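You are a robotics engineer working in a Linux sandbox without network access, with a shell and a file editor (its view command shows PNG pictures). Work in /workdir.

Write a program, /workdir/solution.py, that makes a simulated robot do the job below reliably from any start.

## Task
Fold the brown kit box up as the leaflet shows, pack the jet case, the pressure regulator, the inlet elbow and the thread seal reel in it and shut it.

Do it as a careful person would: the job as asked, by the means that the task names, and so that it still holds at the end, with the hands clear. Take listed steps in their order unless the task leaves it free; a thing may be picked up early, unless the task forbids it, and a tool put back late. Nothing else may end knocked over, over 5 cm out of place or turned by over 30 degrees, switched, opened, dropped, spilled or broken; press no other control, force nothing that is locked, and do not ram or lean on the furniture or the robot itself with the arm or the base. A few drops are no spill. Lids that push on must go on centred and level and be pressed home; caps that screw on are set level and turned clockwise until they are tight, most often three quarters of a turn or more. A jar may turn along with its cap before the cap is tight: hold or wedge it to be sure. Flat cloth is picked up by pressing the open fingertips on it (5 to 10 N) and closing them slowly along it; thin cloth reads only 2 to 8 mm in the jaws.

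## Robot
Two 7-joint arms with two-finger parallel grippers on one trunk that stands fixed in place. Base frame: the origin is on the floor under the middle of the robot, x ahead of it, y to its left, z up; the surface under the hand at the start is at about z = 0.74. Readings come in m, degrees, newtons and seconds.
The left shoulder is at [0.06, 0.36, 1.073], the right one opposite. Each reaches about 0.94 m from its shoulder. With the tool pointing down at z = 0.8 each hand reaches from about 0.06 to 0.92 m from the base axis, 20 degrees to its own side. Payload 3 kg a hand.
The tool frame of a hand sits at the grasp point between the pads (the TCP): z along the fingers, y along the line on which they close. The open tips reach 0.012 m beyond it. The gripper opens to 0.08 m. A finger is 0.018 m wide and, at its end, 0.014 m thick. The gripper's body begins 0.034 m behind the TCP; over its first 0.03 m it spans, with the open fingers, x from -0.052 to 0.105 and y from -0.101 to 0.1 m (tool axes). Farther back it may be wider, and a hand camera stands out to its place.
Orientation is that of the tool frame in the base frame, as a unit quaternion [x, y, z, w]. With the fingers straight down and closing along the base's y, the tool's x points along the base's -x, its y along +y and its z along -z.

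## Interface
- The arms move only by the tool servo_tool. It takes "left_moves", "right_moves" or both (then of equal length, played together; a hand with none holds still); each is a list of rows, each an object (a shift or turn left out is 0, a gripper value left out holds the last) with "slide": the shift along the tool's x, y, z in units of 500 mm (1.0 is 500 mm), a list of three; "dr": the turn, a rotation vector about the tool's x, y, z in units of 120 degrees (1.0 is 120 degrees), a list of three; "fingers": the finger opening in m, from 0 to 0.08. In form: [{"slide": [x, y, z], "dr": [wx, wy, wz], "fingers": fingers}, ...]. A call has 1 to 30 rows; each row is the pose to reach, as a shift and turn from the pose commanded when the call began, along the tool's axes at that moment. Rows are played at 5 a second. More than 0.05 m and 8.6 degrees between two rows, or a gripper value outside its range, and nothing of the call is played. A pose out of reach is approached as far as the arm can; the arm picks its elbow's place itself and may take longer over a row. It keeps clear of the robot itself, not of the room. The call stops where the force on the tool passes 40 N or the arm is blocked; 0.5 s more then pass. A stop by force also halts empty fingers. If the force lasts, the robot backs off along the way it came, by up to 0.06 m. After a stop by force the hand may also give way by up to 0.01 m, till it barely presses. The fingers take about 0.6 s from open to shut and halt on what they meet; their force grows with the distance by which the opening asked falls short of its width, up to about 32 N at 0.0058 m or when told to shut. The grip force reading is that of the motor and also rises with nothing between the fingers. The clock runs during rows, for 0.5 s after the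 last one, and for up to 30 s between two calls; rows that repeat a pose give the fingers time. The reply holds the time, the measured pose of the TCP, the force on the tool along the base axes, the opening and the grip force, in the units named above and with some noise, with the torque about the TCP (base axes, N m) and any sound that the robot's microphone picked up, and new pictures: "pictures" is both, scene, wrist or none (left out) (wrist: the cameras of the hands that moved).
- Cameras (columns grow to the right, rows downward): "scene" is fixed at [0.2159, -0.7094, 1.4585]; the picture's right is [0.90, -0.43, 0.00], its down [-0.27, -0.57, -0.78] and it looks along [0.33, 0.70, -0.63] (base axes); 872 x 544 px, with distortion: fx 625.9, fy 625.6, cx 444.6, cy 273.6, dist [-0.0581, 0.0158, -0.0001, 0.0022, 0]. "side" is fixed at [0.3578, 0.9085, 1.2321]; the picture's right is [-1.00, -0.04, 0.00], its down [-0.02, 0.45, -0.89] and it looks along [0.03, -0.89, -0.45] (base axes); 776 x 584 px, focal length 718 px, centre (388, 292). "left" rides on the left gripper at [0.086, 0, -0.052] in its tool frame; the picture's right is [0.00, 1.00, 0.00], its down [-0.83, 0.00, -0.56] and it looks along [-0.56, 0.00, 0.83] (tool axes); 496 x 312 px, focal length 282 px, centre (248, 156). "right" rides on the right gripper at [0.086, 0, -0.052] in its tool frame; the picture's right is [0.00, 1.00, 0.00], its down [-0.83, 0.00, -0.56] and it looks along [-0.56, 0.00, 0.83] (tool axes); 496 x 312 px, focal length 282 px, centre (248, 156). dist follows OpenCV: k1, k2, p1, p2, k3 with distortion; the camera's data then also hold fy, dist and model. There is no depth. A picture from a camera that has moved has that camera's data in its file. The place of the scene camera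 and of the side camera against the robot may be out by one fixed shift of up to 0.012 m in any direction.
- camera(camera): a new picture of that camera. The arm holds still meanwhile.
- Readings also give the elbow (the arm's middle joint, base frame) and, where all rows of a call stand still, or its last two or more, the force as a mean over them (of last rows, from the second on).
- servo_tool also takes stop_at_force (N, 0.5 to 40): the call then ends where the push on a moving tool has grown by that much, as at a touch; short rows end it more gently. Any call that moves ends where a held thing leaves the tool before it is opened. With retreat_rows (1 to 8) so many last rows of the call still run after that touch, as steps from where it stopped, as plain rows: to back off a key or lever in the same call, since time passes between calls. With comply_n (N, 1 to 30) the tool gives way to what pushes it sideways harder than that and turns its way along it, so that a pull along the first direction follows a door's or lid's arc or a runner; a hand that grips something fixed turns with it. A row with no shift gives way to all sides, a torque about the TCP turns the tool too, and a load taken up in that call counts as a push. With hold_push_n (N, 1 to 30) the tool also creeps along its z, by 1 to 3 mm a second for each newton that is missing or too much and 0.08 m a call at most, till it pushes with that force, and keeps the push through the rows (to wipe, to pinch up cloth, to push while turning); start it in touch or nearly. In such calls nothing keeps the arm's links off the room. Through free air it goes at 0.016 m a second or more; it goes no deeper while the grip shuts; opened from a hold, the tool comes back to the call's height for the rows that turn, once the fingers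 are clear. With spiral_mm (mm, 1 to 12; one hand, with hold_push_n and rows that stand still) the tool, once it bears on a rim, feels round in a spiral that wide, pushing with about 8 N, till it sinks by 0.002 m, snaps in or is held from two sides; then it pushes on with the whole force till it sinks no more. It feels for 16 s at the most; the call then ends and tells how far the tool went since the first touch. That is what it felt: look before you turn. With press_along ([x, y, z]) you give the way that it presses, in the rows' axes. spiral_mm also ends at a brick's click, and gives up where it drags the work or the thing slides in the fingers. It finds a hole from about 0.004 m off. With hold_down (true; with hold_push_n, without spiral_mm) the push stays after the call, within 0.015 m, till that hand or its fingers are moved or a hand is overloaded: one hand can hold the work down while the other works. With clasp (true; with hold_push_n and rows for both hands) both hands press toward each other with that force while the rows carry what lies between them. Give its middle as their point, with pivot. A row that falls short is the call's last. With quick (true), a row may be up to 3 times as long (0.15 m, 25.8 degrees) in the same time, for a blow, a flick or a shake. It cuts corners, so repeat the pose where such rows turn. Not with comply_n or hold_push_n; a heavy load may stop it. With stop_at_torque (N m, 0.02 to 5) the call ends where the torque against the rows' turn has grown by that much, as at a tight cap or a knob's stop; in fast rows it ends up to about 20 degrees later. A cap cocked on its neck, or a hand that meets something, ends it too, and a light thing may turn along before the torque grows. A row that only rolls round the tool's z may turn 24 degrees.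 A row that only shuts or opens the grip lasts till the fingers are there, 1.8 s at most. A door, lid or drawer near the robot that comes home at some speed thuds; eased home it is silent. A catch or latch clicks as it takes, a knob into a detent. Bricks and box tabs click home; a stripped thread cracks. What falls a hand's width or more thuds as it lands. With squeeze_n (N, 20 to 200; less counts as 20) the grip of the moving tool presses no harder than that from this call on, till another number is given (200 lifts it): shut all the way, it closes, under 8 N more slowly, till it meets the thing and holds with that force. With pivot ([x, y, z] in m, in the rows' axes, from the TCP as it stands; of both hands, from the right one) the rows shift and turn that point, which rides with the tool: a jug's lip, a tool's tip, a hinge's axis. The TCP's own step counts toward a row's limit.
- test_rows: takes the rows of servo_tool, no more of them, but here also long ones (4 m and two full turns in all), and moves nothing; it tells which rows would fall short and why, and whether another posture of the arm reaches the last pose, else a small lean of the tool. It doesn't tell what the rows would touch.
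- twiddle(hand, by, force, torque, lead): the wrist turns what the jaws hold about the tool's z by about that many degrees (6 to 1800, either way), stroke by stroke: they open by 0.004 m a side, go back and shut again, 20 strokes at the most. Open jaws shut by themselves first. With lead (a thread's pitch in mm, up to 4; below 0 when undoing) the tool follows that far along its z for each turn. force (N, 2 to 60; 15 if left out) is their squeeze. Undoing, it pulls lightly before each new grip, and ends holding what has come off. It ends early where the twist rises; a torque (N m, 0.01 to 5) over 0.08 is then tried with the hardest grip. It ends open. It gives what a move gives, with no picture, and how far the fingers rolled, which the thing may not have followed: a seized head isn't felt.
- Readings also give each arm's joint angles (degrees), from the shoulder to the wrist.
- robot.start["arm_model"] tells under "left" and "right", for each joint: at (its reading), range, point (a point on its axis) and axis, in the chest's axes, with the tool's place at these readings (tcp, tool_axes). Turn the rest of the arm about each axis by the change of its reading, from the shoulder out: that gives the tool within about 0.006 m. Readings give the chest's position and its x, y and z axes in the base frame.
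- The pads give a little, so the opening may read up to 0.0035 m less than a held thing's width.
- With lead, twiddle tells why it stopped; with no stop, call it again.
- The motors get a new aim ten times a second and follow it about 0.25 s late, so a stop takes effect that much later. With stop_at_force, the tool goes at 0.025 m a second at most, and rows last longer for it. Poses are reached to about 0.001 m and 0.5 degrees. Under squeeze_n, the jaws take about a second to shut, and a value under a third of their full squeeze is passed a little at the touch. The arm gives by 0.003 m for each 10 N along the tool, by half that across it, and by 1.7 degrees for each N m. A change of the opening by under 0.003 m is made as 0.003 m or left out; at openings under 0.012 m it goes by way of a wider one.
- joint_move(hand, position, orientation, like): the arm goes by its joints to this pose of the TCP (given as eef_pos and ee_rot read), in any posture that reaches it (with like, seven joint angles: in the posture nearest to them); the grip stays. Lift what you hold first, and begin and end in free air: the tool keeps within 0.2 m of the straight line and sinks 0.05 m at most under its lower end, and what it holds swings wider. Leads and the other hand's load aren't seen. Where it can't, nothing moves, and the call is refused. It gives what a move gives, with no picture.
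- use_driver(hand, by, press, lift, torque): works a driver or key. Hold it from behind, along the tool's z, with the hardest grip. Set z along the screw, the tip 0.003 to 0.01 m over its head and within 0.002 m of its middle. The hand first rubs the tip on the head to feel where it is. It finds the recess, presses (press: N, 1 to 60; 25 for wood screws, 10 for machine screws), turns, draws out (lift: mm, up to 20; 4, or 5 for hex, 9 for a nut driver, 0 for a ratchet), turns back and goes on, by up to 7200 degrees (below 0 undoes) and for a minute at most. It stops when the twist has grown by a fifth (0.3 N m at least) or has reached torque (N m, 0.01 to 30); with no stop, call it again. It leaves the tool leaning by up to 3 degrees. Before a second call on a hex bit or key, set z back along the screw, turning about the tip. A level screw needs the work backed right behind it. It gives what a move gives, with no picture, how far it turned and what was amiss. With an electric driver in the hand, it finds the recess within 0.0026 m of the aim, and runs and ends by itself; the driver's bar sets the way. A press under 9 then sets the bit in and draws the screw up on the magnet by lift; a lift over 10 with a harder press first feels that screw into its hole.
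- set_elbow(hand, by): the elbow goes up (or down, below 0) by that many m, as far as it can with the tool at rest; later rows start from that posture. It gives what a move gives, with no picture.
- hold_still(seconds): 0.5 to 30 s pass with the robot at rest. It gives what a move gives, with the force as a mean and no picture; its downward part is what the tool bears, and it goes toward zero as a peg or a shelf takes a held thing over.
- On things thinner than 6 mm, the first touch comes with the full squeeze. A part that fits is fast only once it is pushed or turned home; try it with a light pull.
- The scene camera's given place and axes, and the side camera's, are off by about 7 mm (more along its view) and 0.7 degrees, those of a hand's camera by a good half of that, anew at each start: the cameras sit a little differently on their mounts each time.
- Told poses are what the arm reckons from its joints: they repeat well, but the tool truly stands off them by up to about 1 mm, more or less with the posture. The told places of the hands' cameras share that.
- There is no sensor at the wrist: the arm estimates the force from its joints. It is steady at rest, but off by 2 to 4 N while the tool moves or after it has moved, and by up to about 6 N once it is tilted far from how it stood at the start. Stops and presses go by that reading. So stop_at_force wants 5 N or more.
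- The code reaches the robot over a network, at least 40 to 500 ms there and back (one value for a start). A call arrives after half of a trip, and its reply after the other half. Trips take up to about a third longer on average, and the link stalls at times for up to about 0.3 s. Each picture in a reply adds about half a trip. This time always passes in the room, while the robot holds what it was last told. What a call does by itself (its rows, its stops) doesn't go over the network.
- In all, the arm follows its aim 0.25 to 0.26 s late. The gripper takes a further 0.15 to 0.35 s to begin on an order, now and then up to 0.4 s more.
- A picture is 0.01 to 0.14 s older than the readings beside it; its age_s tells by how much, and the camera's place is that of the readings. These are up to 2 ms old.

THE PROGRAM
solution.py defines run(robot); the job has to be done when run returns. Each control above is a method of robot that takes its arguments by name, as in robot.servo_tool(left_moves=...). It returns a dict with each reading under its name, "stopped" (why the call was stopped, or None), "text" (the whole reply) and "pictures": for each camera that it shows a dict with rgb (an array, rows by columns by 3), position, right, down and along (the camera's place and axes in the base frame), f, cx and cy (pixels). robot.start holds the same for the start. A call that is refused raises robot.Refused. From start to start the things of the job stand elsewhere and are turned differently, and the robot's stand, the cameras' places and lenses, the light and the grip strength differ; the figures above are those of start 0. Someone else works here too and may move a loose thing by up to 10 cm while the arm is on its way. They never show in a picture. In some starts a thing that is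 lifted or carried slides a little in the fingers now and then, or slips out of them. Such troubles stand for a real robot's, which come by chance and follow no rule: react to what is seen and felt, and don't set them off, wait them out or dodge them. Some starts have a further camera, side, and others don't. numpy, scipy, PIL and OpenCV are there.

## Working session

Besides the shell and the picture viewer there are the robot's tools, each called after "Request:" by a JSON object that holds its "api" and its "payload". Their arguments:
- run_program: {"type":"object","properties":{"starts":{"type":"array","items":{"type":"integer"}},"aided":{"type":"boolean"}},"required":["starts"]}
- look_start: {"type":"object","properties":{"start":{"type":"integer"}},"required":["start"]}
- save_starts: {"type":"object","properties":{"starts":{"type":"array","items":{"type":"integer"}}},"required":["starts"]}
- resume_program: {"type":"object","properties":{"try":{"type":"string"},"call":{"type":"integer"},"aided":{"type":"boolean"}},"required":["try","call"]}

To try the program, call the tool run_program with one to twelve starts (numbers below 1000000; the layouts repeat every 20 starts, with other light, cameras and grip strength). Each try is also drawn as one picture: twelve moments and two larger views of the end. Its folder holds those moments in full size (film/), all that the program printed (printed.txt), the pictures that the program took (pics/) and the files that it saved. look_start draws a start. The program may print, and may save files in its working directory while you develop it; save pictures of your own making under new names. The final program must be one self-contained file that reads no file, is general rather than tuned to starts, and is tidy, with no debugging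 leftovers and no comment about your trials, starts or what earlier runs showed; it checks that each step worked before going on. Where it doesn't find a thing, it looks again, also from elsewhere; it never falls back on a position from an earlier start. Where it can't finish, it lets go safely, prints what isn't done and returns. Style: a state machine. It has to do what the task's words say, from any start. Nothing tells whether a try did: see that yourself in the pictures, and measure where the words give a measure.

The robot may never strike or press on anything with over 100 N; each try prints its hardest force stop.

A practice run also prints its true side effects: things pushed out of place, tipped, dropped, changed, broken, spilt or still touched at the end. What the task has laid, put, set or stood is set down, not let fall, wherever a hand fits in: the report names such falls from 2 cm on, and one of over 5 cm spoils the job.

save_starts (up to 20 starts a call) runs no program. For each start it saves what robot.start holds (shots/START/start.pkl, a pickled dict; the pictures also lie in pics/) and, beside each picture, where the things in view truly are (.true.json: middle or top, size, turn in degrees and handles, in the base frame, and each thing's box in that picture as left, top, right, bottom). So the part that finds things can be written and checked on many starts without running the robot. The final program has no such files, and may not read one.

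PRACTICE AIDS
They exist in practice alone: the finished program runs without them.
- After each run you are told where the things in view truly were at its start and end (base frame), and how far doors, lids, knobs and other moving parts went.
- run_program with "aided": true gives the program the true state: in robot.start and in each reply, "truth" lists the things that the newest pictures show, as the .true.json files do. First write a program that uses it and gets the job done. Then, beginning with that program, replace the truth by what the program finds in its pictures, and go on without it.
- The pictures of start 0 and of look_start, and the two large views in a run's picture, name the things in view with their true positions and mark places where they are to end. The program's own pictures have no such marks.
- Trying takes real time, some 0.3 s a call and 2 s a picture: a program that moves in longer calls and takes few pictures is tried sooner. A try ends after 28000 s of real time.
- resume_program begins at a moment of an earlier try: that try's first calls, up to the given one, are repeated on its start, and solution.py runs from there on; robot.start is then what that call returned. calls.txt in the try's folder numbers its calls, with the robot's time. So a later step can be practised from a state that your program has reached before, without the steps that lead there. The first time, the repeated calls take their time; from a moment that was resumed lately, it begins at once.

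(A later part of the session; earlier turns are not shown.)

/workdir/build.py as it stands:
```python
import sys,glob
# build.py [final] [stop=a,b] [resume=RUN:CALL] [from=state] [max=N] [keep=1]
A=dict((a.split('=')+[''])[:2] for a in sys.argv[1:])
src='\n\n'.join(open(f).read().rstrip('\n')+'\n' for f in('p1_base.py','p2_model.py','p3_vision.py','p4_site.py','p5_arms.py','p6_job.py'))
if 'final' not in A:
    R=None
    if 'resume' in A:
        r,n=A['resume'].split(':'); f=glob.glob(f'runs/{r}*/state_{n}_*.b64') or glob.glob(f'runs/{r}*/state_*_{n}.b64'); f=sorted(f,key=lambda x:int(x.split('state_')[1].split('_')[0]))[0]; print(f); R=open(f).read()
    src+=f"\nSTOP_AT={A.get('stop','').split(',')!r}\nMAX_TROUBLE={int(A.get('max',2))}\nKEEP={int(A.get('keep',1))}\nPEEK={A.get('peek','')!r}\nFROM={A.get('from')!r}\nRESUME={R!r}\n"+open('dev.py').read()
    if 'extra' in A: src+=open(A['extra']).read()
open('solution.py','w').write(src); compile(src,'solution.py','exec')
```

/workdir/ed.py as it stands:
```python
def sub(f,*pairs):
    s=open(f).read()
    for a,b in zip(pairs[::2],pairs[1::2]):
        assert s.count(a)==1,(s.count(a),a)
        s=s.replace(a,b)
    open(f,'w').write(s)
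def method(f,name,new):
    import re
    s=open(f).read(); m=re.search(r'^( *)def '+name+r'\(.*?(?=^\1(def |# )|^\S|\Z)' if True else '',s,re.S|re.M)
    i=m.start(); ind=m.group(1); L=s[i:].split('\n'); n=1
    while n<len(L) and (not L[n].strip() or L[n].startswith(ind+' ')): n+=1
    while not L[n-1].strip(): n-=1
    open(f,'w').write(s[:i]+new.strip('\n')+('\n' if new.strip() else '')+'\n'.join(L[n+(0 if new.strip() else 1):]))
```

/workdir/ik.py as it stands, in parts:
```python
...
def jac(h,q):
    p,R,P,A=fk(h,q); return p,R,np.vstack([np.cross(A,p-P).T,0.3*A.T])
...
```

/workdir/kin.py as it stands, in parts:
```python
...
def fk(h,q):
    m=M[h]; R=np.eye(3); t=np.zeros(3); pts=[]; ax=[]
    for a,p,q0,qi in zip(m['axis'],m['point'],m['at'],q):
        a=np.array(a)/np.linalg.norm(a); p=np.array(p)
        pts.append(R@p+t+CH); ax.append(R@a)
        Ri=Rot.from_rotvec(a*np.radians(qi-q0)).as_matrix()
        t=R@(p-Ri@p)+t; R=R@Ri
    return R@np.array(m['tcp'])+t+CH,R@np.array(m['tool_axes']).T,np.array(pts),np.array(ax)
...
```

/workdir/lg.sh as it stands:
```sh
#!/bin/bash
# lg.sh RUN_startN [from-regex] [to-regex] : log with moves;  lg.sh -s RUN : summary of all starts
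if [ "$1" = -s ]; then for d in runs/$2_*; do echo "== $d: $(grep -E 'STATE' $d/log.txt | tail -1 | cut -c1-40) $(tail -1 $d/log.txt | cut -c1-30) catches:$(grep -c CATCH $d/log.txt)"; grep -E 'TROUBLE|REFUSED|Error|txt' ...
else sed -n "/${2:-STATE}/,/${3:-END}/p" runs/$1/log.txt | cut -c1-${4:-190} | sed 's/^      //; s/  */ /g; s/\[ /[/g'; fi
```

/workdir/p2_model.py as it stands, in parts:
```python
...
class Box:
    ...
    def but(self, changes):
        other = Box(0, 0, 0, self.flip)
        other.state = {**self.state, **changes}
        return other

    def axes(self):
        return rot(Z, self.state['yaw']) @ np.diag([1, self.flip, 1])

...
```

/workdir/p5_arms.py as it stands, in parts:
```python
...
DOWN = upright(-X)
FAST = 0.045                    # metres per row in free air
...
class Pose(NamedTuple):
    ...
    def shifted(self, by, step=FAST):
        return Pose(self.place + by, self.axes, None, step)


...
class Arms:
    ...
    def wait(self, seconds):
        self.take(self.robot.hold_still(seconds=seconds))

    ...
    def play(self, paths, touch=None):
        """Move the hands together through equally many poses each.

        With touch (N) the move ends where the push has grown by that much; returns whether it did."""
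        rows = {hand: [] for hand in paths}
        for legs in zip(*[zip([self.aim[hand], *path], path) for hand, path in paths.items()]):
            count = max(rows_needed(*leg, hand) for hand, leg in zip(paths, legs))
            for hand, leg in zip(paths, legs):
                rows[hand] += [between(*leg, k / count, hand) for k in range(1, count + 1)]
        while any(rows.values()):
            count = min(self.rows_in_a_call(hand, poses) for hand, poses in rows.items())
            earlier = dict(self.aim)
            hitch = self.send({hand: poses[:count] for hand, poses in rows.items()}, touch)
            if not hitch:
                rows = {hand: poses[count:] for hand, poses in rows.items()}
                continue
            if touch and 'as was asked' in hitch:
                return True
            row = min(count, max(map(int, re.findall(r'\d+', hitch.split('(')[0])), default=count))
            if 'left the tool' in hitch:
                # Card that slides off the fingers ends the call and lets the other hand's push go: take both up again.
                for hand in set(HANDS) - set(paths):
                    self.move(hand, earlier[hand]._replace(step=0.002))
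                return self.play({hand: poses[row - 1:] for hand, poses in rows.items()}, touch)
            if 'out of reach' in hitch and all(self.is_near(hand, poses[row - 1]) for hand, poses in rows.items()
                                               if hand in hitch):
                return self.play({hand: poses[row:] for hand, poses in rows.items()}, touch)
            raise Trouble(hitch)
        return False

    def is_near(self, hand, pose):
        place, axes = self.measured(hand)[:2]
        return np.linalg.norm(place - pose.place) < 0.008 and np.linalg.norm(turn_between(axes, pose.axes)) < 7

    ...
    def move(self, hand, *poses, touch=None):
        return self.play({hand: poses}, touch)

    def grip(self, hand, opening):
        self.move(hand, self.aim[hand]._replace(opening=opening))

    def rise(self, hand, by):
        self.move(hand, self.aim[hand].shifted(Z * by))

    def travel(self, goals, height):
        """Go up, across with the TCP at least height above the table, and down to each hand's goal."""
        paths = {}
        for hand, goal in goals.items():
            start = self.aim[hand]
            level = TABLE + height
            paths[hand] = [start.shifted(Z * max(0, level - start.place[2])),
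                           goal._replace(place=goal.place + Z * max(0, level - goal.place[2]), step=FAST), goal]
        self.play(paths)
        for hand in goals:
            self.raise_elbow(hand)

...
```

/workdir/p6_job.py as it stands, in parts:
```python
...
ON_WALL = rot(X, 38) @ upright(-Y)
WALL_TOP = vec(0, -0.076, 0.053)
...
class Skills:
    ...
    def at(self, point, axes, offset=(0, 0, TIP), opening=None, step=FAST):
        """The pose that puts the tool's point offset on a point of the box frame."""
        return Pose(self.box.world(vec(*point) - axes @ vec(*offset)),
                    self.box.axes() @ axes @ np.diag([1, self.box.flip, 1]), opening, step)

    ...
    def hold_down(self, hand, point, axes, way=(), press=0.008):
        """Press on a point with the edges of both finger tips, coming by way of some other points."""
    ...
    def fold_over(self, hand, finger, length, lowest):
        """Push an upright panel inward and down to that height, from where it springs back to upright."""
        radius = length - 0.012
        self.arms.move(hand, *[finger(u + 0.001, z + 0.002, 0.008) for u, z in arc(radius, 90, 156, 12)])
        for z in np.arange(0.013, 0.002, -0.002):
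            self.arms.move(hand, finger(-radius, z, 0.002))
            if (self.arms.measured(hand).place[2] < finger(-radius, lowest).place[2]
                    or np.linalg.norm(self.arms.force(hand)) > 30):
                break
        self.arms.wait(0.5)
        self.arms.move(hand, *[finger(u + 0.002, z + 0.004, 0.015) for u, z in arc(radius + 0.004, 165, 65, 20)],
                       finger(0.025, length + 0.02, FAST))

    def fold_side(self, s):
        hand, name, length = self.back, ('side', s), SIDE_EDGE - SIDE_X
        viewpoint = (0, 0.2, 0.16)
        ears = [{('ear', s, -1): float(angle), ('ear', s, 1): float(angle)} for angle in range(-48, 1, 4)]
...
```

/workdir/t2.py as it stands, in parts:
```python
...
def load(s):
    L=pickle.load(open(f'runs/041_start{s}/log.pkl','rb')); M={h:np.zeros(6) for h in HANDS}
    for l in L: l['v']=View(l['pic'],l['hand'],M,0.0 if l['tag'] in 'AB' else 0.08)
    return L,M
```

```bash
cd /workdir && python3 -c "
import pickle
st=pickle.load(open('shots/3/start.pkl','rb'))
for h in ('left','right'):
    m=st['arm_model'][h]
    print(h,[j['range'] for j in m['joints']] if 'joints' in m else m)
" | cut -c1-900; cat ik.py; tail -15 runs/049_start3/calls.txt | cut -c1-260
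```

```text
left {'at': [27.51, 7.2, 7.0, 121.39, -1.12, 51.44, 35.1], 'range': [[-164.0, 164.0], [-99.0, 99.0], [-164.0, 164.0], [6.0, 174.0], [-164.0, 164.0], [-33.0, 179.0], [-209.0, 119.0]], 'point': [[0.06, 0.36, 0.0], [0.06, 0.36, 0.0], [0.0951, 0.3417, 0.3135], [0.1626, 0.2953, 0.3032], [0.4511, 0.094, 0.1285], [0.4511, 0.094, 0.1285], [0.5231, 0.0433, 0.0216]], 'axis': [[0.0, 0.0, -1.0], [0.4619, 0.8869, 0.0], [-0.1112, 0.0579, -0.9921], [0.5657, 0.8245, -0.0153], [-0.6396, 0.4504, 0.623], [0.5758, 0.8176, 0.0], [-0.0004, 0.0002, 1.0]], 'slides': [False, False, False, False, False, False, False], 'tcp': [0.5231, 0.0433, -0.0784], 'tool_axes': [[-1.0, 0.0008, -0.0004], [0.0009, 1.0, -0.0002], [0.0004, -0.0002, -1.0]]}
right {'at': [0.14, -29.27, 3.61, 150.56, 2.1, 58.7, 2.23], 'range': [[-164.0, 164.0], [-99.0, 99.0], [-164.0, 164.0], [6.0, 174.0], [-164.0, 164.0], [-33.0, 179.0], [-209.0, 119.0]], 'point': [[0.06, -0.36, 0.0], [0.06, -0.36, 0.0], [-0.0945, -0.3604, 0.2757], [-0.0227, -0.355, 0.3159], [0.3478, -0.3377, 0.1867], [0.3478, -0.3377, 0.1867], [0.4357, -0.3343, 0.0797]], 'axis': [[0.0, 0.0, 1.0], [-0.0025, 1.0, 0.0], [-0.4889, -0.0012, 0.8723], [-0.0573, 0.9979, -0.0308], [0.8537, 0.033, -0.5198], [-0.0384, 0.9993, 0.0005], [-0.0004, 0.0005, -1.0]], 'slides': [False, False, False, False, False, False, False], 'tcp': [0.4357, -0.3342, -0.0203], 'tool_axes': [[-1.0, 0.0006, 0.0004], [0.0006, 1.0, 0.0005], [-0.0004, 0.0005, -1.0]]}
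import numpy as np, cv2
from kin import fk, M, gap
from scipy.spatial.transform import Rotation as Rot
def jac(h,q):
    p,R,P,A=fk(h,q); return p,R,np.vstack([np.cross(A,p-P).T,0.3*A.T])
def step(h,q,p,R,it=4):
    q=np.array(q,float); lim=np.array(M[h]['range'])
    for _ in range(it):
        p0,R0,J=jac(h,q); e=np.r_[p-p0,0.3*Rot.from_matrix(R@R0.T).as_rotvec()]
        free=np.ones(7,bool)
        for _ in range(3):
            Jf=J*free; d=np.degrees(Jf.T@np.linalg.solve(Jf@Jf.T+1e-5*np.eye(6),e)); bad=((q+d<lim[:,0])&(d<0))|((q+d>lim[:,1])&(d>0))
            if not bad.any(): break
            free&=~bad
        q=np.clip(q+d*min(1,15/(np.abs(d).max()+1e-9)),lim[:,0],lim[:,1])
    p0,R0,J=jac(h,q)
    return q,np.linalg.norm(p-p0)+0.3*Rot.from_matrix(R@R0.T).magnitude(),np.linalg.svd(J)[1][-1]
214 354.8 s camera
215 355.0 s camera
216 359.7 s servo_tool
217 366.0 s servo_tool
218 367.6 s servo_tool
219 368.4 s servo_tool
220 369.8 s servo_tool
221 371.0 s hold_still
222 371.8 s servo_tool
223 372.9 s hold_still
224 373.8 s servo_tool
225 374.9 s hold_still
226 375.7 s servo_tool
227 376.9 s hold_still
228 379.4 s servo_tool
```

```bash
cd /workdir && cat kin.py | head -40; python3 -c "
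import ik,numpy as np
from kin import fk
np.set_printoptions(precision=3,suppress=True)
for q in ([68,27,-28,142,43,19,1],[79,31,-38,141,32,23,13],[77,29,-36,142,34,22,11]):
    p,R,J=ik.jac('right',np.array(q,float)); P=fk('right',np.array(q,float))[2]
    print(p,np.degrees(np.arctan2(R[1,2],-R[2,2])),np.linalg.svd(J)[1],P[3],P[4])
"; grep -h "out of reach" runs/0*/log.txt runs/0*/printed.txt 2>/dev/null | sed 's/.*out of reach/OOR/' | cut -c1-220 | sort | uniq -c | sort -rn | head -20
```

```text
import numpy as np, pickle
from scipy.spatial.transform import Rotation as Rot
M=pickle.load(open('/workdir/shots/13/start.pkl','rb'))['arm_model']
CH=np.array([0,0,1.0731])
def fk(h,q):
    m=M[h]; R=np.eye(3); t=np.zeros(3); pts=[]; ax=[]
    for a,p,q0,qi in zip(m['axis'],m['point'],m['at'],q):
        a=np.array(a)/np.linalg.norm(a); p=np.array(p)
        pts.append(R@p+t+CH); ax.append(R@a)
        Ri=Rot.from_rotvec(a*np.radians(qi-q0)).as_matrix()
        t=R@(p-Ri@p)+t; R=R@Ri
    return R@np.array(m['tcp'])+t+CH,R@np.array(m['tool_axes']).T,np.array(pts),np.array(ax)
def segd(a,b,c,d):
    s=np.linspace(0,1,41)[:,None]; A=a+s*(b-a); B=c+s*(d-c)
    D=np.linalg.norm(A[:,None]-B[None],axis=2); i,j=np.unravel_index(D.argmin(),D.shape); return D.min(),i/40,j/40
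def chain(h,q):
    p,R,P,ax=fk(h,q)
    return {'upper':(P[1],P[2]),'fore':(P[3],P[4]),'wrist':(P[4],P[6]),'flange':(P[6],p-R[:,2]*0.1),'hand':(p-R[:,2]*0.1,p)}
def gap(ql,qr):
    L=chain('left',ql); Rr=chain('right',qr)
    return sorted((round(segd(*a,*b)[0],3),n,m,segd(*a,*b)[1:]) for n,a in L.items() for m,b in Rr.items())
if __name__=='__main__':
    np.set_printoptions(precision=3,suppress=True)
    qr=[12.5, 34.9, 5.2, 112.7, 52.2, 49.6, 44.8]
    print(fk('right',qr)[2],fk('right',qr)[0])
    for ql in ([18.6, 31.5, 23.3, 99.3, -30.9, 99.6, 73.3],[13.6, 16.8, 23.1, 123.7, 10.5, 24.5, 46.8]):
        print(fk('left',ql)[2],fk('left',ql)[0]); print(gap(ql,qr)[:5])
[ 0.437 -0.118  0.769] 0.1591002234714657 [0.906 0.836 0.401 0.229 0.172 0.079] [ 0.174 -0.181  1.322] [ 0.351 -0.12   0.976]
[ 0.438 -0.124  0.768] -8.79869722703401 [0.906 0.806 0.405 0.231 0.161 0.1  ] [ 0.152 -0.155  1.311] [ 0.352 -0.113  0.975]
[ 0.434 -0.121  0.771] -6.344299484652305 [0.903 0.811 0.403 0.229 0.162 0.093] [ 0.155 -0.165  1.317] [ 0.348 -0.116  0.979]
      7 OOR, approached as far as the arm can: row 1']
      2 OOR, approached as far as the arm can: row 1 (row 1: the arm can't take that pose from this posture; short by 0.0 m and 3.0 degrees)"]
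      1 OOR, approached as far as the arm can: row 6 (row 6: the arm would meet the other arm; short by 0.005 m and 0.0 degrees)']
      1 OOR, approached as far as the arm can: row 1 (row 1: the arm can't take that pose from this posture; short by 0.0 m and 3.0 degrees) ['roll_over', 'grip', 'move', 'play']
```

```bash
cd /workdir && python3 - <<'E'
from ed import *
sub('p5_arms.py',"""            if 'out of reach' in hitch and all(self.is_near(hand, poses[row - 1]) for hand, poses in rows.items()
                                               if hand in hitch):
                return""","""            lack = re.search(r'short by ([\\d.]+) m and ([\\d.]+) degrees', hitch)
            if lack and float(lack[1]) < 0.008 and float(lack[2]) < 7:
                return""")
method('p5_arms.py','is_near','')
E
python3 build.py resume=047_start3:215 peek=roll_over,back_wall,wings,flap,shut,verify max=0 && sed -n 70,105p p5_arms.py
```

```text
runs/047_start3/state_215_roll_over.b64

        With touch (N) the move ends where the push has grown by that much; returns whether it did."""
        rows = {hand: [] for hand in paths}
        for legs in zip(*[zip([self.aim[hand], *path], path) for hand, path in paths.items()]):
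            count = max(rows_needed(*leg, hand) for hand, leg in zip(paths, legs))
            for hand, leg in zip(paths, legs):
                rows[hand] += [between(*leg, k / count, hand) for k in range(1, count + 1)]
        while any(rows.values()):
            count = min(self.rows_in_a_call(hand, poses) for hand, poses in rows.items())
            earlier = dict(self.aim)
            hitch = self.send({hand: poses[:count] for hand, poses in rows.items()}, touch)
            if not hitch:
                rows = {hand: poses[count:] for hand, poses in rows.items()}
                continue
            if touch and 'as was asked' in hitch:
                return True
            row = min(count, max(map(int, re.findall(r'\d+', hitch.split('(')[0])), default=count))
            if 'left the tool' in hitch:
                # Card that slides off the fingers ends the call and lets the other hand's push go: take both up again.
                for hand in set(HANDS) - set(paths):
                    self.move(hand, earlier[hand]._replace(step=0.002))
                return self.play({hand: poses[row - 1:] for hand, poses in rows.items()}, touch)
            lack = re.search(r'short by ([\d.]+) m and ([\d.]+) degrees', hitch)
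            if lack and float(lack[1]) < 0.008 and float(lack[2]) < 7:
                return self.play({hand: poses[row:] for hand, poses in rows.items()}, touch)
            raise Trouble(hitch)
        return False

    def rows_in_a_call(self, hand, poses):
        too_far = [np.linalg.norm(turn_between(self.aim[hand].axes, pose.axes)) > 115 for pose in poses[:30]]
        return too_far.index(True) if any(too_far) else len(too_far)

    def send(self, rows, touch):
        """Play one call.  Returns why it ended early, or None."""
        request = {'stop_at_force': touch} if touch else {}
        for hand, poses in rows.items():
```

Request:
{"api": "resume_program", "payload": {"try": "047_start3", "call": 215, "aided": true}}

```text
start 3: the program ran to its end; ended at 458 s after 57 calls; force stops 0; side effects: kit box flap is still touched; picture: runs/050_start3/film.png
truly, at the start (base frame, m): brown kit box middle [0.452, -0.16, 0.741], turned -12.0 degrees; jet case middle [0.412, -0.441, 0.75], turned -152.0 degrees; brown kit box inside top [0.452, -0.159, 0.742], turned -12.0 degrees; pressure regulator middle [0.648, -0.521, 0.751], turned -42.0 degrees; inlet elbow middle [0.393, 0.168, 0.75], turned 80.0 degrees; thread seal reel middle [0.458, 0.314, 0.749], turned 142.0 degrees; brown kit box lid middle [0.494, 0.038, 0.741], turned to 0.0 degrees (shut 90.0, open 0.0); brown kit box right lid wing middle [0.604, 0.018, 0.741], turned to 0.0 degrees (shut 90.0, open 0.0); brown kit box lid flap middle [0.513, 0.131, 0.741], turned to 0.0 degrees (shut 90.0, open 0.0); brown kit box back wall middle [0.473, -0.059, 0.741], turned to -0.0 degrees (shut 90.0, open 0.0); brown kit box left lid wing middle [0.385, 0.064,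 0.741], turned to 0.0 degrees (shut 90.0, open 0.0); brown kit box right back ear middle [0.592, -0.085, 0.741], turned to 0.0 degrees (shut 90.0, open 0.0); leaflet middle [0.754, -0.083, 0.873], turned -87.0 degrees; brown kit box inner wall middle [0.419, -0.316, 0.741], turned to -0.0 degrees (shut 90.0, open 0.0); brown kit box left back ear middle [0.354, -0.034, 0.741], turned to 0.0 degrees (shut 90.0, open 0.0); brown kit box wall top middle [0.424, -0.289, 0.741], turned to -0.0 degrees (shut 90.0, open 0.0)
truly, at the end (base frame, m): brown kit box middle [0.437, -0.049, 0.741], turned 1.0 degrees; jet case middle [0.412, -0.441, 0.75], turned -152.0 degrees; brown kit box inside top [0.437, -0.047, 0.743], turned 1.0 degrees; pressure regulator middle [0.648, -0.521, 0.751], turned -42.0 degrees; thread seal reel middle [0.459, 0.39, 0.749], turned 172.0 degrees; brown kit box lid flap middle [0.434, 0.228, 0.762], turned to 89.5 degrees (shut 90.0, open 0.0); brown kit box lid middle [0.435, 0.154, 0.741], turned to 0.0 degrees (shut 90.0, open 0.0); brown kit box back wall middle [0.436, 0.055, 0.741], turned to -0.0 degrees (shut 90.0, open 0.0); brown kit box right lid wing middle [0.547, 0.158, 0.741], turned to 0.3 degrees (shut 90.0, open 0.0); brown kit box left back ear middle [0.367, 0.031, 0.766], turned to 78.9 degrees (shut 90.0, open 0.0); brown kit box right back ear middle [0.505, 0.032, 0.766], turned to 79.1 degrees (shut 90.0, open 0.0); brown kit box left lid wing middle [0.323, 0.156, 0.741], turned to 0.3 degrees (shut 90.0, open 0.0); brown kit box left side middle [0.341, -0.05, 0.767], turned to 90.3 degrees (shut 90.0, open 0.0); brown kit box right side middle [0.533, -0.048, 0.767], turned to 90.3 degrees (shut 90.0, open 0.0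); brown kit box wall top middle [0.438, -0.124, 0.792], turned to 88.6 degrees (shut 90.0, open 0.0); brown kit box inner wall middle [0.438, -0.121, 0.767], turned to 90.6 degrees (shut 90.0, open 0.0)
truly, parts that move: brown kit box lid turns from 90 (shut) to 0 (open) degrees: 0 at the start, 0 to 0.9 on the way, 0 at the end; brown kit box right lid wing turns from 90 (shut) to 0 (open) degrees: 0 at the start, 0 to 0.3 on the way, 0.3 at the end; brown kit box lid flap turns from 90 (shut) to 0 (open) degrees: 0 at the start, 0 to 90.8 on the way, 89.5 at the end; brown kit box back wall turns from 90 (shut) to 0 (open) degrees: -0 at the start, -0.1 to 0.5 on the way, -0 at the end; brown kit box left lid wing turns from 90 (shut) to 0 (open) degrees: 0 at the start, 0 to 0.3 on the way, 0.3 at the end; brown kit box right back ear turns from 90 (shut) to 0 (open) degrees: 0 at the start, 0 to 79.3 on the way, 79.1 at the end; brown kit box inner wall turns from 90 (shut) to 0 (open) degrees: -0 at the start, -0 to 109.5 on the way, 90.6 at the end; brown kit box left back ear turns from 90 (shut) to 0 (open) degrees: 0 at the start, 0 to 79 on the way, 78.9 at the end
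stopped by harness ['back_wall']
```

```bash
cd /workdir && ./lg.sh 050_start3 '#228' END 230
```

```text
#228 t382 s r [0.1 -75.2 72.3] F[-0.5 1.7 -0.8] w0.0 q[77 20 -39 145 34 23 7] WT=89 IW=90
#229 t385 s r [0.2 -200.5 182.5] F[-0.6 2.1 -1.1] w0.0 q[73 -19 -60 155 -27 39 -54]
#230 t386 t r [0. -200.6 182.6] F[-0.4 1.9 -0.5] w0.0 q[66 -17 -52 155 -22 37 -58]
#230 t386 txt ['right hand out of reach, approached as far as the arm can: row 1']
#232 t386 fit n165 sh0.000 (0.437,-0.048,1.0) err(0.3,-1.0,-0.0) tilt0 front=86 top=90/89 inner=90/90 Sf=90/90 EfF=85 EfB=83/79 Sn=90/90 EnF=84 EnB=83/79
#232 t386 STATE back_wall
#233 t392 s l [-13.7 238.7 153.9] F[1.9 0.4 2.1] w0.0 q[21 -7 4 159 24 25 -17]
#233 t392 s r [-14.6 -170.4 174.7] F[-0.7 1.3 -0.2] w0.0 q[64 -14 -46 157 -18 35 -35]
#234 t394 s l [-19.2 279.7 172.1] F[0.5 -0.3 0.9] w0.0 q[18 -12 3 160 1 32 -40]
#234 t394 s r [-19.9 -160.1 172.5] F[-2.3 2. -1. ] w0.0 q[64 -13 -43 157 -16 34 -26]
#235 t395 j r [-19.7 -160. 171.9] F[-0.1 2.4 1.4] w0.0 q[37 -10 -15 157 -5 32 -34]
#239 t395 fit n339 sh0.000 (0.436,-0.048,1.0) err(-1.0,-1.5,0.0) tilt0 front=86/89 top=88/89 inner=91/90 flap=-2/0 Sf=90/90 EfF=85 EfB=83 Sn=91/90 EnF=86/90 EnB=83
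#240 t401 s r [-13.1 72.4 121.8] F[-0.4 -1.4 -2. ] w80.0 q[46 15 1 136 74 20 29]
#241 t403 s r [-11.1 154.8 46.4] F[-1. -1.4 -0.6] w80.0 q[48 33 4 120 102 23 42]
#242 t406 s r [-11.7 154.6 17.1] F[-6.5 -5.1 18.1] w79.8 q[47 38 4 118 106 24 38]
#243 t408 s l [0.9 329.9 142.9] F[1.5 1.5 1.1] w0.0 q[17 -6 -6 160 -1 27 -77]
#245 t408 fit n138 sh0.000 (0.437,-0.047,1.1) err(0.1,-1.0,0.1) tilt0 front=86/89 top=88/89 inner=91/91 flap=-2/0 Sf=90/90 EfF=85 EfB=83/79 Sn=91/90 EnF=86 EnB=83/79
#246 t412 s l [50.5 296.9 26.4] F[0.9 1.1 1.3] w60.2 q[16 22 0 147 14 10 3]
#247 t414 s l [51.1 293.7 14.2] F[-0.1 2.6 3. ] w60.5 q[16 24 0 146 14 9 4]
#248 t416 s l [50.9 289.1 14. ] F[0.4 10.6 4.5] w61.4 q[18 25 0 146 14 9 5]
#249 t417 s l [51.3 287.9 13.7] F[2.2 15.9 4.5] w62.2 q[18 25 -1 146 14 9 5]
#250 t418 s l [51.5 286.8 13.8] F[2.9 17.4 4.6] w62.6 q[19 25 -1 146 14 9 6]
#251 t418 s l [51.6 286.6 13.8] F[3.8 18.2 4.3] w62.7 q[19 25 -1 146 14 9 6]
#252 t419 s l [52. 286.1 13.7] F[4.1 18.6 4.3] w62.7 q[19 25 -1 146 14 9 6]
#253 t424 s l [50.6 295.9 62.4] F[0.7 -0.8 1. ] w60.2 q[18 16 -3 149 12 15 5] LF=12
#254 t427 s l [0.5 329.9 142.3] F[0.1 -0.4 1.9] w0.0 q[16 -6 -5 160 -1 26 -77]
#256 t427 fit n138 sh0.000 (0.437,-0.048,0.8) err(-0.6,-0.2,-0.2) tilt0 front=86/89 top=88/89 inner=91/91 flap=10/12 Sf=90/90 EfF=85 EfB=83/79 Sn=91/90 EnF=86 EnB=83/79
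#257 t431 s l [51.4 297.2 25.9] F[0.7 0.7 2. ] w60.5 q[16 22 0 147 12 10 4]
#258 t434 s l [51. 293.5 14.1] F[0. 1.7 4.7] w60.6 q[16 25 1 146 13 9 5]
#259 t435 s l [50.4 287.6 14.1] F[1.3 7.4 4.9] w61.4 q[17 25 0 146 13 9 6]
#260 t436 s l [50.9 286.8 13.9] F[-0.1 12.5 6.1] w62.2 q[18 25 0 146 12 9 6]
#261 t437 s l [51.6 285.8 14. ] F[3.5 16. 4.3] w62.9 q[18 25 0 145 12 9 6]
#262 t438 s l [52. 284.7 14. ] F[4.2 17.6 4.9] w63.0 q[18 25 0 145 12 9 6]
#263 t439 s l [52.2 284.3 14. ] F[4.4 18.1 4.8] w63.2 q[18 25 0 145 12 9 6] B[0.436, -0.05, 0.741]0.0
#264 t443 s l [51. 296.2 61.8] F[0.7 -0.5 1.7] w60.5 q[17 16 -2 148 11 15 6] LF=31
#265 t446 s l [0.7 329.4 142.2] F[1.2 -0.8 1.2] w0.0 q[15 -6 -3 160 -1 26 -77]
#267 t446 fit n138 sh0.000 (0.437,-0.049,0.6) err(-0.8,-0.7,-0.4) tilt0 front=86/89 top=88/89 inner=91/91 flap=29/31 Sf=90/90 EfF=85 EfB=83/79 Sn=91/90 EnF=86 EnB=83/79
#268 t451 s l [50.7 296.5 17.6] F[-0.2 1. 1.2] w59.8 q[15 24 1 146 12 9 5]
#269 t453 s l [50.9 247.2 45.8] F[-1.8 3.5 1.7] w60.2 q[18 20 3 145 4 14 17] LF=91
#270 t455 s l [50.6 276.2 30.9] F[-0.5 0.8 0.6] w30.4 q[18 22 -1 146 2 12 16] LF=69
#271 t457 s l [50.6 276.4 31.4] F[1.4 1.6 3. ] w2.2 q[18 22 -1 146 2 12 16] LF=90
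#272 t458 s r [-13.9 155.4 75.9] F[-1.2 -1.1 -0.7] w80.0 q[47 29 5 122 98 22 47]
#272 t458 txt ['right hand out of reach, approached as far as the arm can: row 3 (row 3: the arm would meet the other arm; short by 0.028 m and 0.0 degrees)']
#272 t458 TROUBLE back_wall right hand out of reach, approached as far as the arm can: row 3 (row 3: the arm would meet the other arm; short by 0.028 m and 0.0 degrees) ['back_wall', 'travel', 'travel', 'play']
#272 t458 END
```

View /workdir/runs/050_start3/film.png

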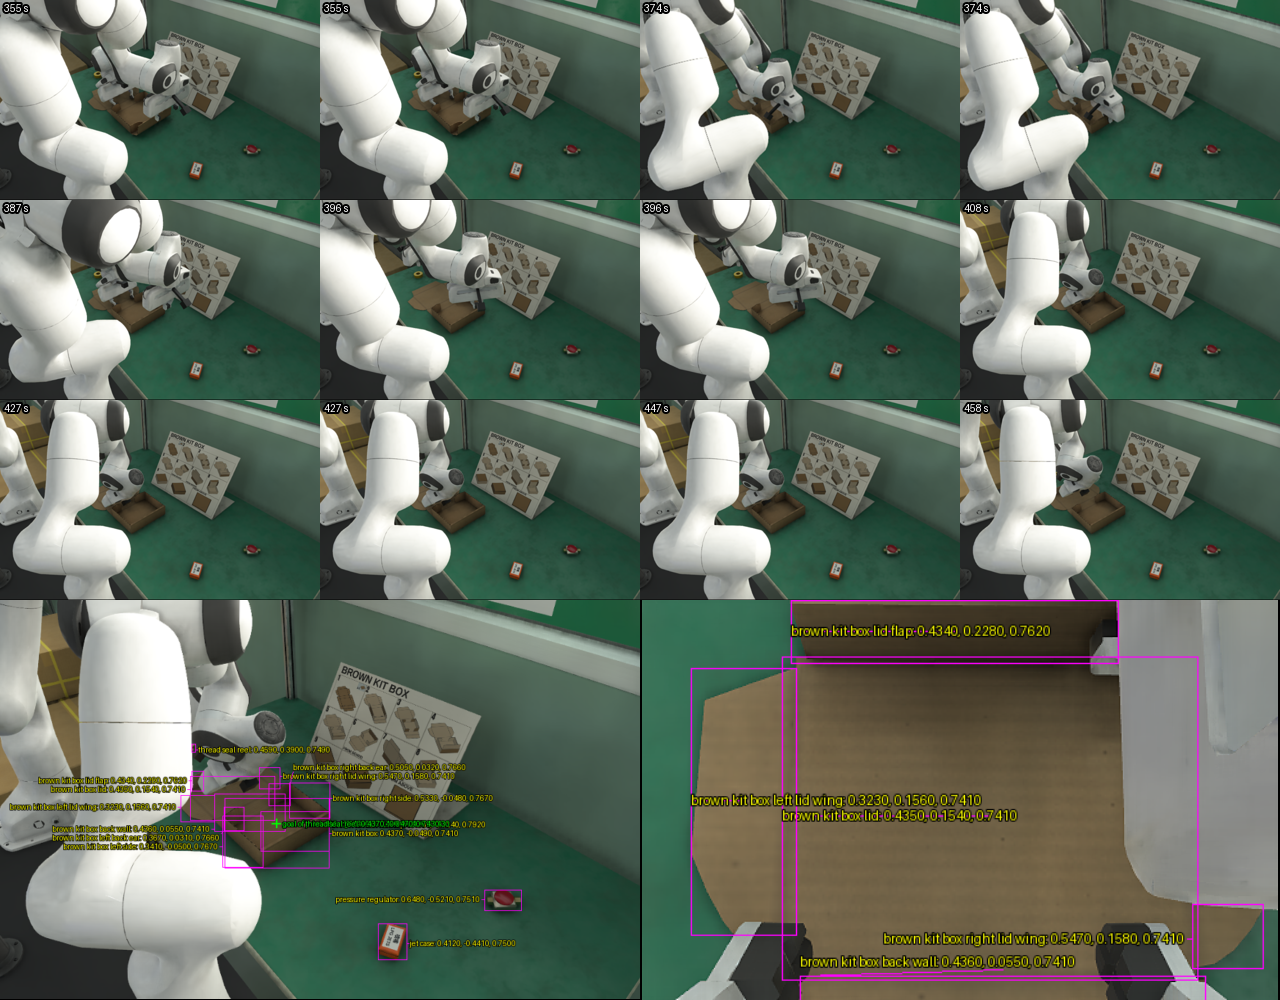

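```bash
cd /workdir && python3 - <<'E'
from ed import *
sub('p5_arms.py',"""Go up, across with""","""Back out along the fingers, go across with""",
"""            paths[hand] = [start.shifted(Z * max(0, level - start.place[2])),""",
"""            paths[hand] = [start.shifted(start.axes[:, 2] / start.axes[2, 2] * max(0, level - start.place[2])),""")
E
python3 build.py resume=047_start3:215 peek=back_wall,wings,flap,shut,verify max=0
```

```text
runs/047_start3/state_215_roll_over.b64
```

Request:
{"api": "resume_program", "payload": {"try": "047_start3", "call": 215, "aided": true}}

```text
start 3: the program ran to its end; ended at 384 s after 15 calls; force stops 1, the hardest at 41 N; side effects: kit box roll is still touched; kit box back is still touched; picture: runs/051_start3/film.png
truly, at the start (base frame, m): brown kit box middle [0.452, -0.16, 0.741], turned -12.0 degrees; jet case middle [0.412, -0.441, 0.75], turned -152.0 degrees; brown kit box inside top [0.452, -0.159, 0.742], turned -12.0 degrees; pressure regulator middle [0.648, -0.521, 0.751], turned -42.0 degrees; inlet elbow middle [0.393, 0.168, 0.75], turned 80.0 degrees; thread seal reel middle [0.458, 0.314, 0.749], turned 142.0 degrees; brown kit box lid middle [0.494, 0.038, 0.741], turned to 0.0 degrees (shut 90.0, open 0.0); brown kit box right lid wing middle [0.604, 0.018, 0.741], turned to 0.0 degrees (shut 90.0, open 0.0); brown kit box lid flap middle [0.513, 0.131, 0.741], turned to 0.0 degrees (shut 90.0, open 0.0); brown kit box back wall middle [0.473, -0.059, 0.741], turned to -0.0 degrees (shut 90.0, open 0.0); brown kit box left lid wing middle [0.385, 0.064, 0.741], turned to 0.0 degrees (shut 90.0, open 0.0); brown kit box right back ear middle [0.592, -0.085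, 0.741], turned to 0.0 degrees (shut 90.0, open 0.0); leaflet middle [0.754, -0.083, 0.873], turned -87.0 degrees; brown kit box inner wall middle [0.419, -0.316, 0.741], turned to -0.0 degrees (shut 90.0, open 0.0); brown kit box left back ear middle [0.354, -0.034, 0.741], turned to 0.0 degrees (shut 90.0, open 0.0); brown kit box wall top middle [0.424, -0.289, 0.741], turned to -0.0 degrees (shut 90.0, open 0.0)
truly, at the end (base frame, m): brown kit box middle [0.437, -0.047, 0.741], turned 1.0 degrees; jet case middle [0.412, -0.441, 0.75], turned -152.0 degrees; brown kit box inside top [0.437, -0.046, 0.742], turned 1.0 degrees; pressure regulator middle [0.648, -0.521, 0.751], turned -42.0 degrees; thread seal reel middle [0.459, 0.39, 0.749], turned 172.0 degrees; brown kit box wall top middle [0.438, -0.123, 0.792], turned to 93.7 degrees (shut 90.0, open 0.0); brown kit box back wall middle [0.435, 0.056, 0.741], turned to -0.0 degrees (shut 90.0, open 0.0); brown kit box inner wall middle [0.438, -0.119, 0.767], turned to 85.5 degrees (shut 90.0, open 0.0); brown kit box front wall middle [0.438, -0.125, 0.767], turned to 89.5 degrees (shut 90.0, open 0.0); brown kit box left front ear middle [0.371, -0.124, 0.766], turned to 89.6 degrees (shut 90.0, open 0.0); brown kit box right back ear middle [0.504, 0.034, 0.766], turned to 79.2 degrees (shut 90.0, open 0.0); brown kit box lid middle [0.433, 0.155, 0.741], turned to 0.0 degrees (shut 90.0, open 0.0); brown kit box left back ear middle [0.366, 0.032, 0.766], turned to 78.9 degrees (shut 90.0, open 0.0); brown kit box left side middle [0.341, -0.049, 0.767], turned to 90.6 degrees (shut 90.0, open 0.0); brown kit box right side middle [0.533, -0.045, 0.767], turned to 90.5 degrees (shut 90.0, open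 0.0); brown kit box right lid wing middle [0.545, 0.161, 0.741], turned to 0.3 degrees (shut 90.0, open 0.0)
truly, parts that move: brown kit box lid turns from 90 (shut) to 0 (open) degrees: 0 at the start, 0 to 0.9 on the way, 0 at the end; brown kit box right lid wing turns from 90 (shut) to 0 (open) degrees: 0 at the start, 0 to 0.3 on the way, 0.3 at the end; brown kit box lid flap turns from 90 (shut) to 0 (open) degrees: 0 at the start, 0 to 0 on the way, 0 at the end; brown kit box back wall turns from 90 (shut) to 0 (open) degrees: -0 at the start, -0.1 to 0.3 on the way, -0 at the end; brown kit box left lid wing turns from 90 (shut) to 0 (open) degrees: 0 at the start, 0 to 0.2 on the way, 0.2 at the end; brown kit box right back ear turns from 90 (shut) to 0 (open) degrees: 0 at the start, 0 to 79.3 on the way, 79.2 at the end; brown kit box inner wall turns from 90 (shut) to 0 (open) degrees: -0 at the start, -0 to 108.6 on the way, 85.5 at the end; brown kit box left back ear turns from 90 (shut) to 0 (open) degrees: 0 at the start, 0 to 79 on the way, 78.9 at the end
stopped by harness ['roll_over']
```

```bash
cd /workdir && ./lg.sh 051_start3 'STATE' END 230;  ./lg.sh 050_start3 'STATE' '#228' 230
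```

```text
#215 t355 STATE roll_over
#216 t360 s r [0.3 -194.7 50.9] F[-1.5 -0.5 -1.6] w59.5 q[32 19 -24 148 83 47 -68] B[0.436, -0.047, 0.741]1.0 IW=3 WT=46 RBE=79 LBE=79 FW=32 LFE=81 RFE=80
#217 t366 s r [-0.4 -67.7 28.2] F[-0.3 1.6 0.3] w22.7 q[68 27 -28 142 43 19 1] IW=58 FW=90 WT=99 LFE=91 RFE=91 LS=91 RS=90
#217 t366 txt ['stopped in row 25 (right hand): the held thing left the tool; the commanded pose is now the measured one']
#218 t368 s l [0.1 122.4 17.2] F[-0.7 3. 28.8] w79.7 q[25 28 7 137 104 31 22]
#219 t368 s r [0.6 -68.4 27.2] F[-2. 5.2 3.2] w22.6 q[68 28 -28 142 44 18 0]
#220 t370 s r [0.7 -74.7 29. ] F[-3. -2.3 7.7] w10.4 q[67 27 -27 142 45 17 -1] IW=104 WT=71
#222 t372 s r [0.7 -76. 28.9] F[-2.8 0.6 3.1] w8.0 q[73 28 -33 142 38 20 6] WT=76
#224 t374 s r [0.7 -75.6 29.6] F[-0.6 3.9 1.9] w9.3 q[79 31 -38 141 32 23 13] IW=98 WT=83
#224 t374 txt ['heard: click, click']
#226 t376 s r [0.8 -75.9 28.3] F[-5.6 1.1 13.3] w9.4 q[79 31 -38 141 32 23 13]
#228 t379 s r [1. -75.5 31.7] F[0.2 0.3 0.3] w30.1 q[77 29 -36 142 34 22 11]
#228 t379 txt ["right hand out of reach, approached as far as the arm can: row 1 (row 1: the arm can't take that pose from this posture; short by 0.0 m and 3.0 degrees)"]
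#229 t380 s r [0.7 -77.5 82.1] F[-2.2 1.7 0.7] w30.1 q[86 21 -48 145 23 26 17]
#230 t384 s r [-0.1 -76. 64. ] F[-1.5 -0.9 7.3] w6.4 q[74 21 -36 145 36 21 6] WT=94 IW=85
#230 t384 txt ['stopped in row 15 (right hand): the force on the tool passed its limit at 41 N (the readings are from after the stop); the commanded pose is now the measured one']
#230 t384 TROUBLE roll_over stopped in row 15 (right hand): the force on the tool passed its limit at 41 N (the readings are from after the stop); the commanded pose is now the measured one ['roll_over', 'move', 'play']
#230 t384 END
#215 t355 STATE roll_over
#216 t360 s r [0.7 -194.7 51.6] F[-1.7 -0.5 -1.7] w59.5 q[33 19 -25 148 84 48 -68] B[0.436, -0.047, 0.741]1.0 IW=3 WT=46 RBE=79 LBE=79 FW=32 RFE=80 LFE=81
#217 t365 s r [-0.3 -67.9 28. ] F[0.4 3.4 2.4] w23.4 q[69 27 -28 142 44 18 0] IW=57 FW=90 WT=100 LFE=91 RFE=91 LS=90 RS=90
#218 t367 s r [-0. -73.1 28.7] F[-2.8 -1. 4.4] w12.3 q[67 27 -27 142 45 18 -2] IW=98 WT=74
#220 t369 s r [0.3 -75. 28.8] F[-1.9 1.4 4.4] w8.0 q[74 29 -33 142 38 20 6] IW=105
#222 t371 s r [0.5 -74.6 29.7] F[-1.8 3.8 3.5] w9.3 q[79 31 -38 141 32 24 13] IW=99 WT=82
#224 t373 s r [0.1 -75.2 28.4] F[-5.1 2.8 14.8] w9.4 q[79 31 -38 141 32 24 13]
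#224 t373 txt ['heard: click, click']
#226 t376 s r [0.1 -74.8 29.9] F[-1.1 2.9 -1.3] w29.6 q[78 30 -37 141 33 22 11]
#227 t377 s r [-0.1 -77.1 83. ] F[-1.6 2.4 -0.8] w29.6 q[90 23 -51 143 21 30 21]
#228 t382 s r [0.1 -75.2 72.3] F[-0.5 1.7 -0.8] w0.0 q[77 20 -39 145 34 23 7] WT=89 IW=90
#232 t386 STATE back_wall
#233 t392 s l [-13.7 238.7 153.9] F[1.9 0.4 2.1] w0.0 q[21 -7 4 159 24 25 -17]
#233 t392 s r [-14.6 -170.4 174.7] F[-0.7 1.3 -0.2] w0.0 q[64 -14 -46 157 -18 35 -35]
#234 t394 s l [-19.2 279.7 172.1] F[0.5 -0.3 0.9] w0.0 q[18 -12 3 160 1 32 -40]
#234 t394 s r [-19.9 -160.1 172.5] F[-2.3 2. -1. ] w0.0 q[64 -13 -43 157 -16 34 -26]
#235 t395 j r [-19.7 -160. 171.9] F[-0.1 2.4 1.4] w0.0 q[37 -10 -15 157 -5 32 -34]
#239 t395 fit n339 sh0.000 (0.436,-0.048,1.0) err(-1.0,-1.5,0.0) tilt0 front=86/89 top=88/89 inner=91/90 flap=-2/0 Sf=90/90 EfF=85 EfB=83 Sn=91/90 EnF=86/90 EnB=83
#240 t401 s r [-13.1 72.4 121.8] F[-0.4 -1.4 -2. ] w80.0 q[46 15 1 136 74 20 29]
#241 t403 s r [-11.1 154.8 46.4] F[-1. -1.4 -0.6] w80.0 q[48 33 4 120 102 23 42]
#242 t406 s r [-11.7 154.6 17.1] F[-6.5 -5.1 18.1] w79.8 q[47 38 4 118 106 24 38]
#243 t408 s l [0.9 329.9 142.9] F[1.5 1.5 1.1] w0.0 q[17 -6 -6 160 -1 27 -77]
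#245 t408 fit n138 sh0.000 (0.437,-0.047,1.1) err(0.1,-1.0,0.1) tilt0 front=86/89 top=88/89 inner=91/91 flap=-2/0 Sf=90/90 EfF=85 EfB=83/79 Sn=91/90 EnF=86 EnB=83/79
#246 t412 s l [50.5 296.9 26.4] F[0.9 1.1 1.3] w60.2 q[16 22 0 147 14 10 3]
#247 t414 s l [51.1 293.7 14.2] F[-0.1 2.6 3. ] w60.5 q[16 24 0 146 14 9 4]
#248 t416 s l [50.9 289.1 14. ] F[0.4 10.6 4.5] w61.4 q[18 25 0 146 14 9 5]
#249 t417 s l [51.3 287.9 13.7] F[2.2 15.9 4.5] w62.2 q[18 25 -1 146 14 9 5]
#250 t418 s l [51.5 286.8 13.8] F[2.9 17.4 4.6] w62.6 q[19 25 -1 146 14 9 6]
#251 t418 s l [51.6 286.6 13.8] F[3.8 18.2 4.3] w62.7 q[19 25 -1 146 14 9 6]
#252 t419 s l [52. 286.1 13.7] F[4.1 18.6 4.3] w62.7 q[19 25 -1 146 14 9 6]
#253 t424 s l [50.6 295.9 62.4] F[0.7 -0.8 1. ] w60.2 q[18 16 -3 149 12 15 5] LF=12
#254 t427 s l [0.5 329.9 142.3] F[0.1 -0.4 1.9] w0.0 q[16 -6 -5 160 -1 26 -77]
#256 t427 fit n138 sh0.000 (0.437,-0.048,0.8) err(-0.6,-0.2,-0.2) tilt0 front=86/89 top=88/89 inner=91/91 flap=10/12 Sf=90/90 EfF=85 EfB=83/79 Sn=91/90 EnF=86 EnB=83/79
#257 t431 s l [51.4 297.2 25.9] F[0.7 0.7 2. ] w60.5 q[16 22 0 147 12 10 4]
#258 t434 s l [51. 293.5 14.1] F[0. 1.7 4.7] w60.6 q[16 25 1 146 13 9 5]
#259 t435 s l [50.4 287.6 14.1] F[1.3 7.4 4.9] w61.4 q[17 25 0 146 13 9 6]
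#260 t436 s l [50.9 286.8 13.9] F[-0.1 12.5 6.1] w62.2 q[18 25 0 146 12 9 6]
#261 t437 s l [51.6 285.8 14. ] F[3.5 16. 4.3] w62.9 q[18 25 0 145 12 9 6]
#262 t438 s l [52. 284.7 14. ] F[4.2 17.6 4.9] w63.0 q[18 25 0 145 12 9 6]
#263 t439 s l [52.2 284.3 14. ] F[4.4 18.1 4.8] w63.2 q[18 25 0 145 12 9 6] B[0.436, -0.05, 0.741]0.0
#264 t443 s l [51. 296.2 61.8] F[0.7 -0.5 1.7] w60.5 q[17 16 -2 148 11 15 6] LF=31
#265 t446 s l [0.7 329.4 142.2] F[1.2 -0.8 1.2] w0.0 q[15 -6 -3 160 -1 26 -77]
#267 t446 fit n138 sh0.000 (0.437,-0.049,0.6) err(-0.8,-0.7,-0.4) tilt0 front=86/89 top=88/89 inner=91/91 flap=29/31 Sf=90/90 EfF=85 EfB=83/79 Sn=91/90 EnF=86 EnB=83/79
#268 t451 s l [50.7 296.5 17.6] F[-0.2 1. 1.2] w59.8 q[15 24 1 146 12 9 5]
#269 t453 s l [50.9 247.2 45.8] F[-1.8 3.5 1.7] w60.2 q[18 20 3 145 4 14 17] LF=91
#270 t455 s l [50.6 276.2 30.9] F[-0.5 0.8 0.6] w30.4 q[18 22 -1 146 2 12 16] LF=69
#271 t457 s l [50.6 276.4 31.4] F[1.4 1.6 3. ] w2.2 q[18 22 -1 146 2 12 16] LF=90
#272 t458 s r [-13.9 155.4 75.9] F[-1.2 -1.1 -0.7] w80.0 q[47 29 5 122 98 22 47]
#272 t458 txt ['right hand out of reach, approached as far as the arm can: row 3 (row 3: the arm would meet the other arm; short by 0.028 m and 0.0 degrees)']
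#272 t458 TROUBLE back_wall right hand out of reach, approached as far as the arm can: row 3 (row 3: the arm would meet the other arm; short by 0.028 m and 0.0 degrees) ['back_wall', 'travel', 'travel', 'play']
#272 t458 END
```

```bash
cd /workdir && python3 - <<'E'
from ed import *
sub('p6_job.py',"""            self.arms.wait(0.5)
        self.arms.grip(hand, 0.03)
        self.arms.rise(hand, 0.06)
        self.arms.move(hand, *[self.at((0, -0.075, z), DOWN, opening=0.0, step=step)
                               for z, step in ((0.07, FAST), (0.07, FAST), (0.057, 0.004), (0.044, 0.001), (0.06, 0.008))])
        self.box = self.box.but({'front': 89.0, 'top': 88.0, 'inner': 91.0})
        self.check""","""            self.arms.wait(0.5)
            if self.arms.clicks >= 2:
                break
        self.arms.grip(hand, 0.03)
        self.box = self.box.but({'front': 89.0, 'top': 88.0, 'inner': 91.0})
        self.hold_down(hand, WALL_TOP, ON_WALL, press=0.011)
        self.check""")
E
python3 build.py resume=047_start3:215 peek=back_wall,wings,flap,shut,verify max=0
```

```text
runs/047_start3/state_215_roll_over.b64
```

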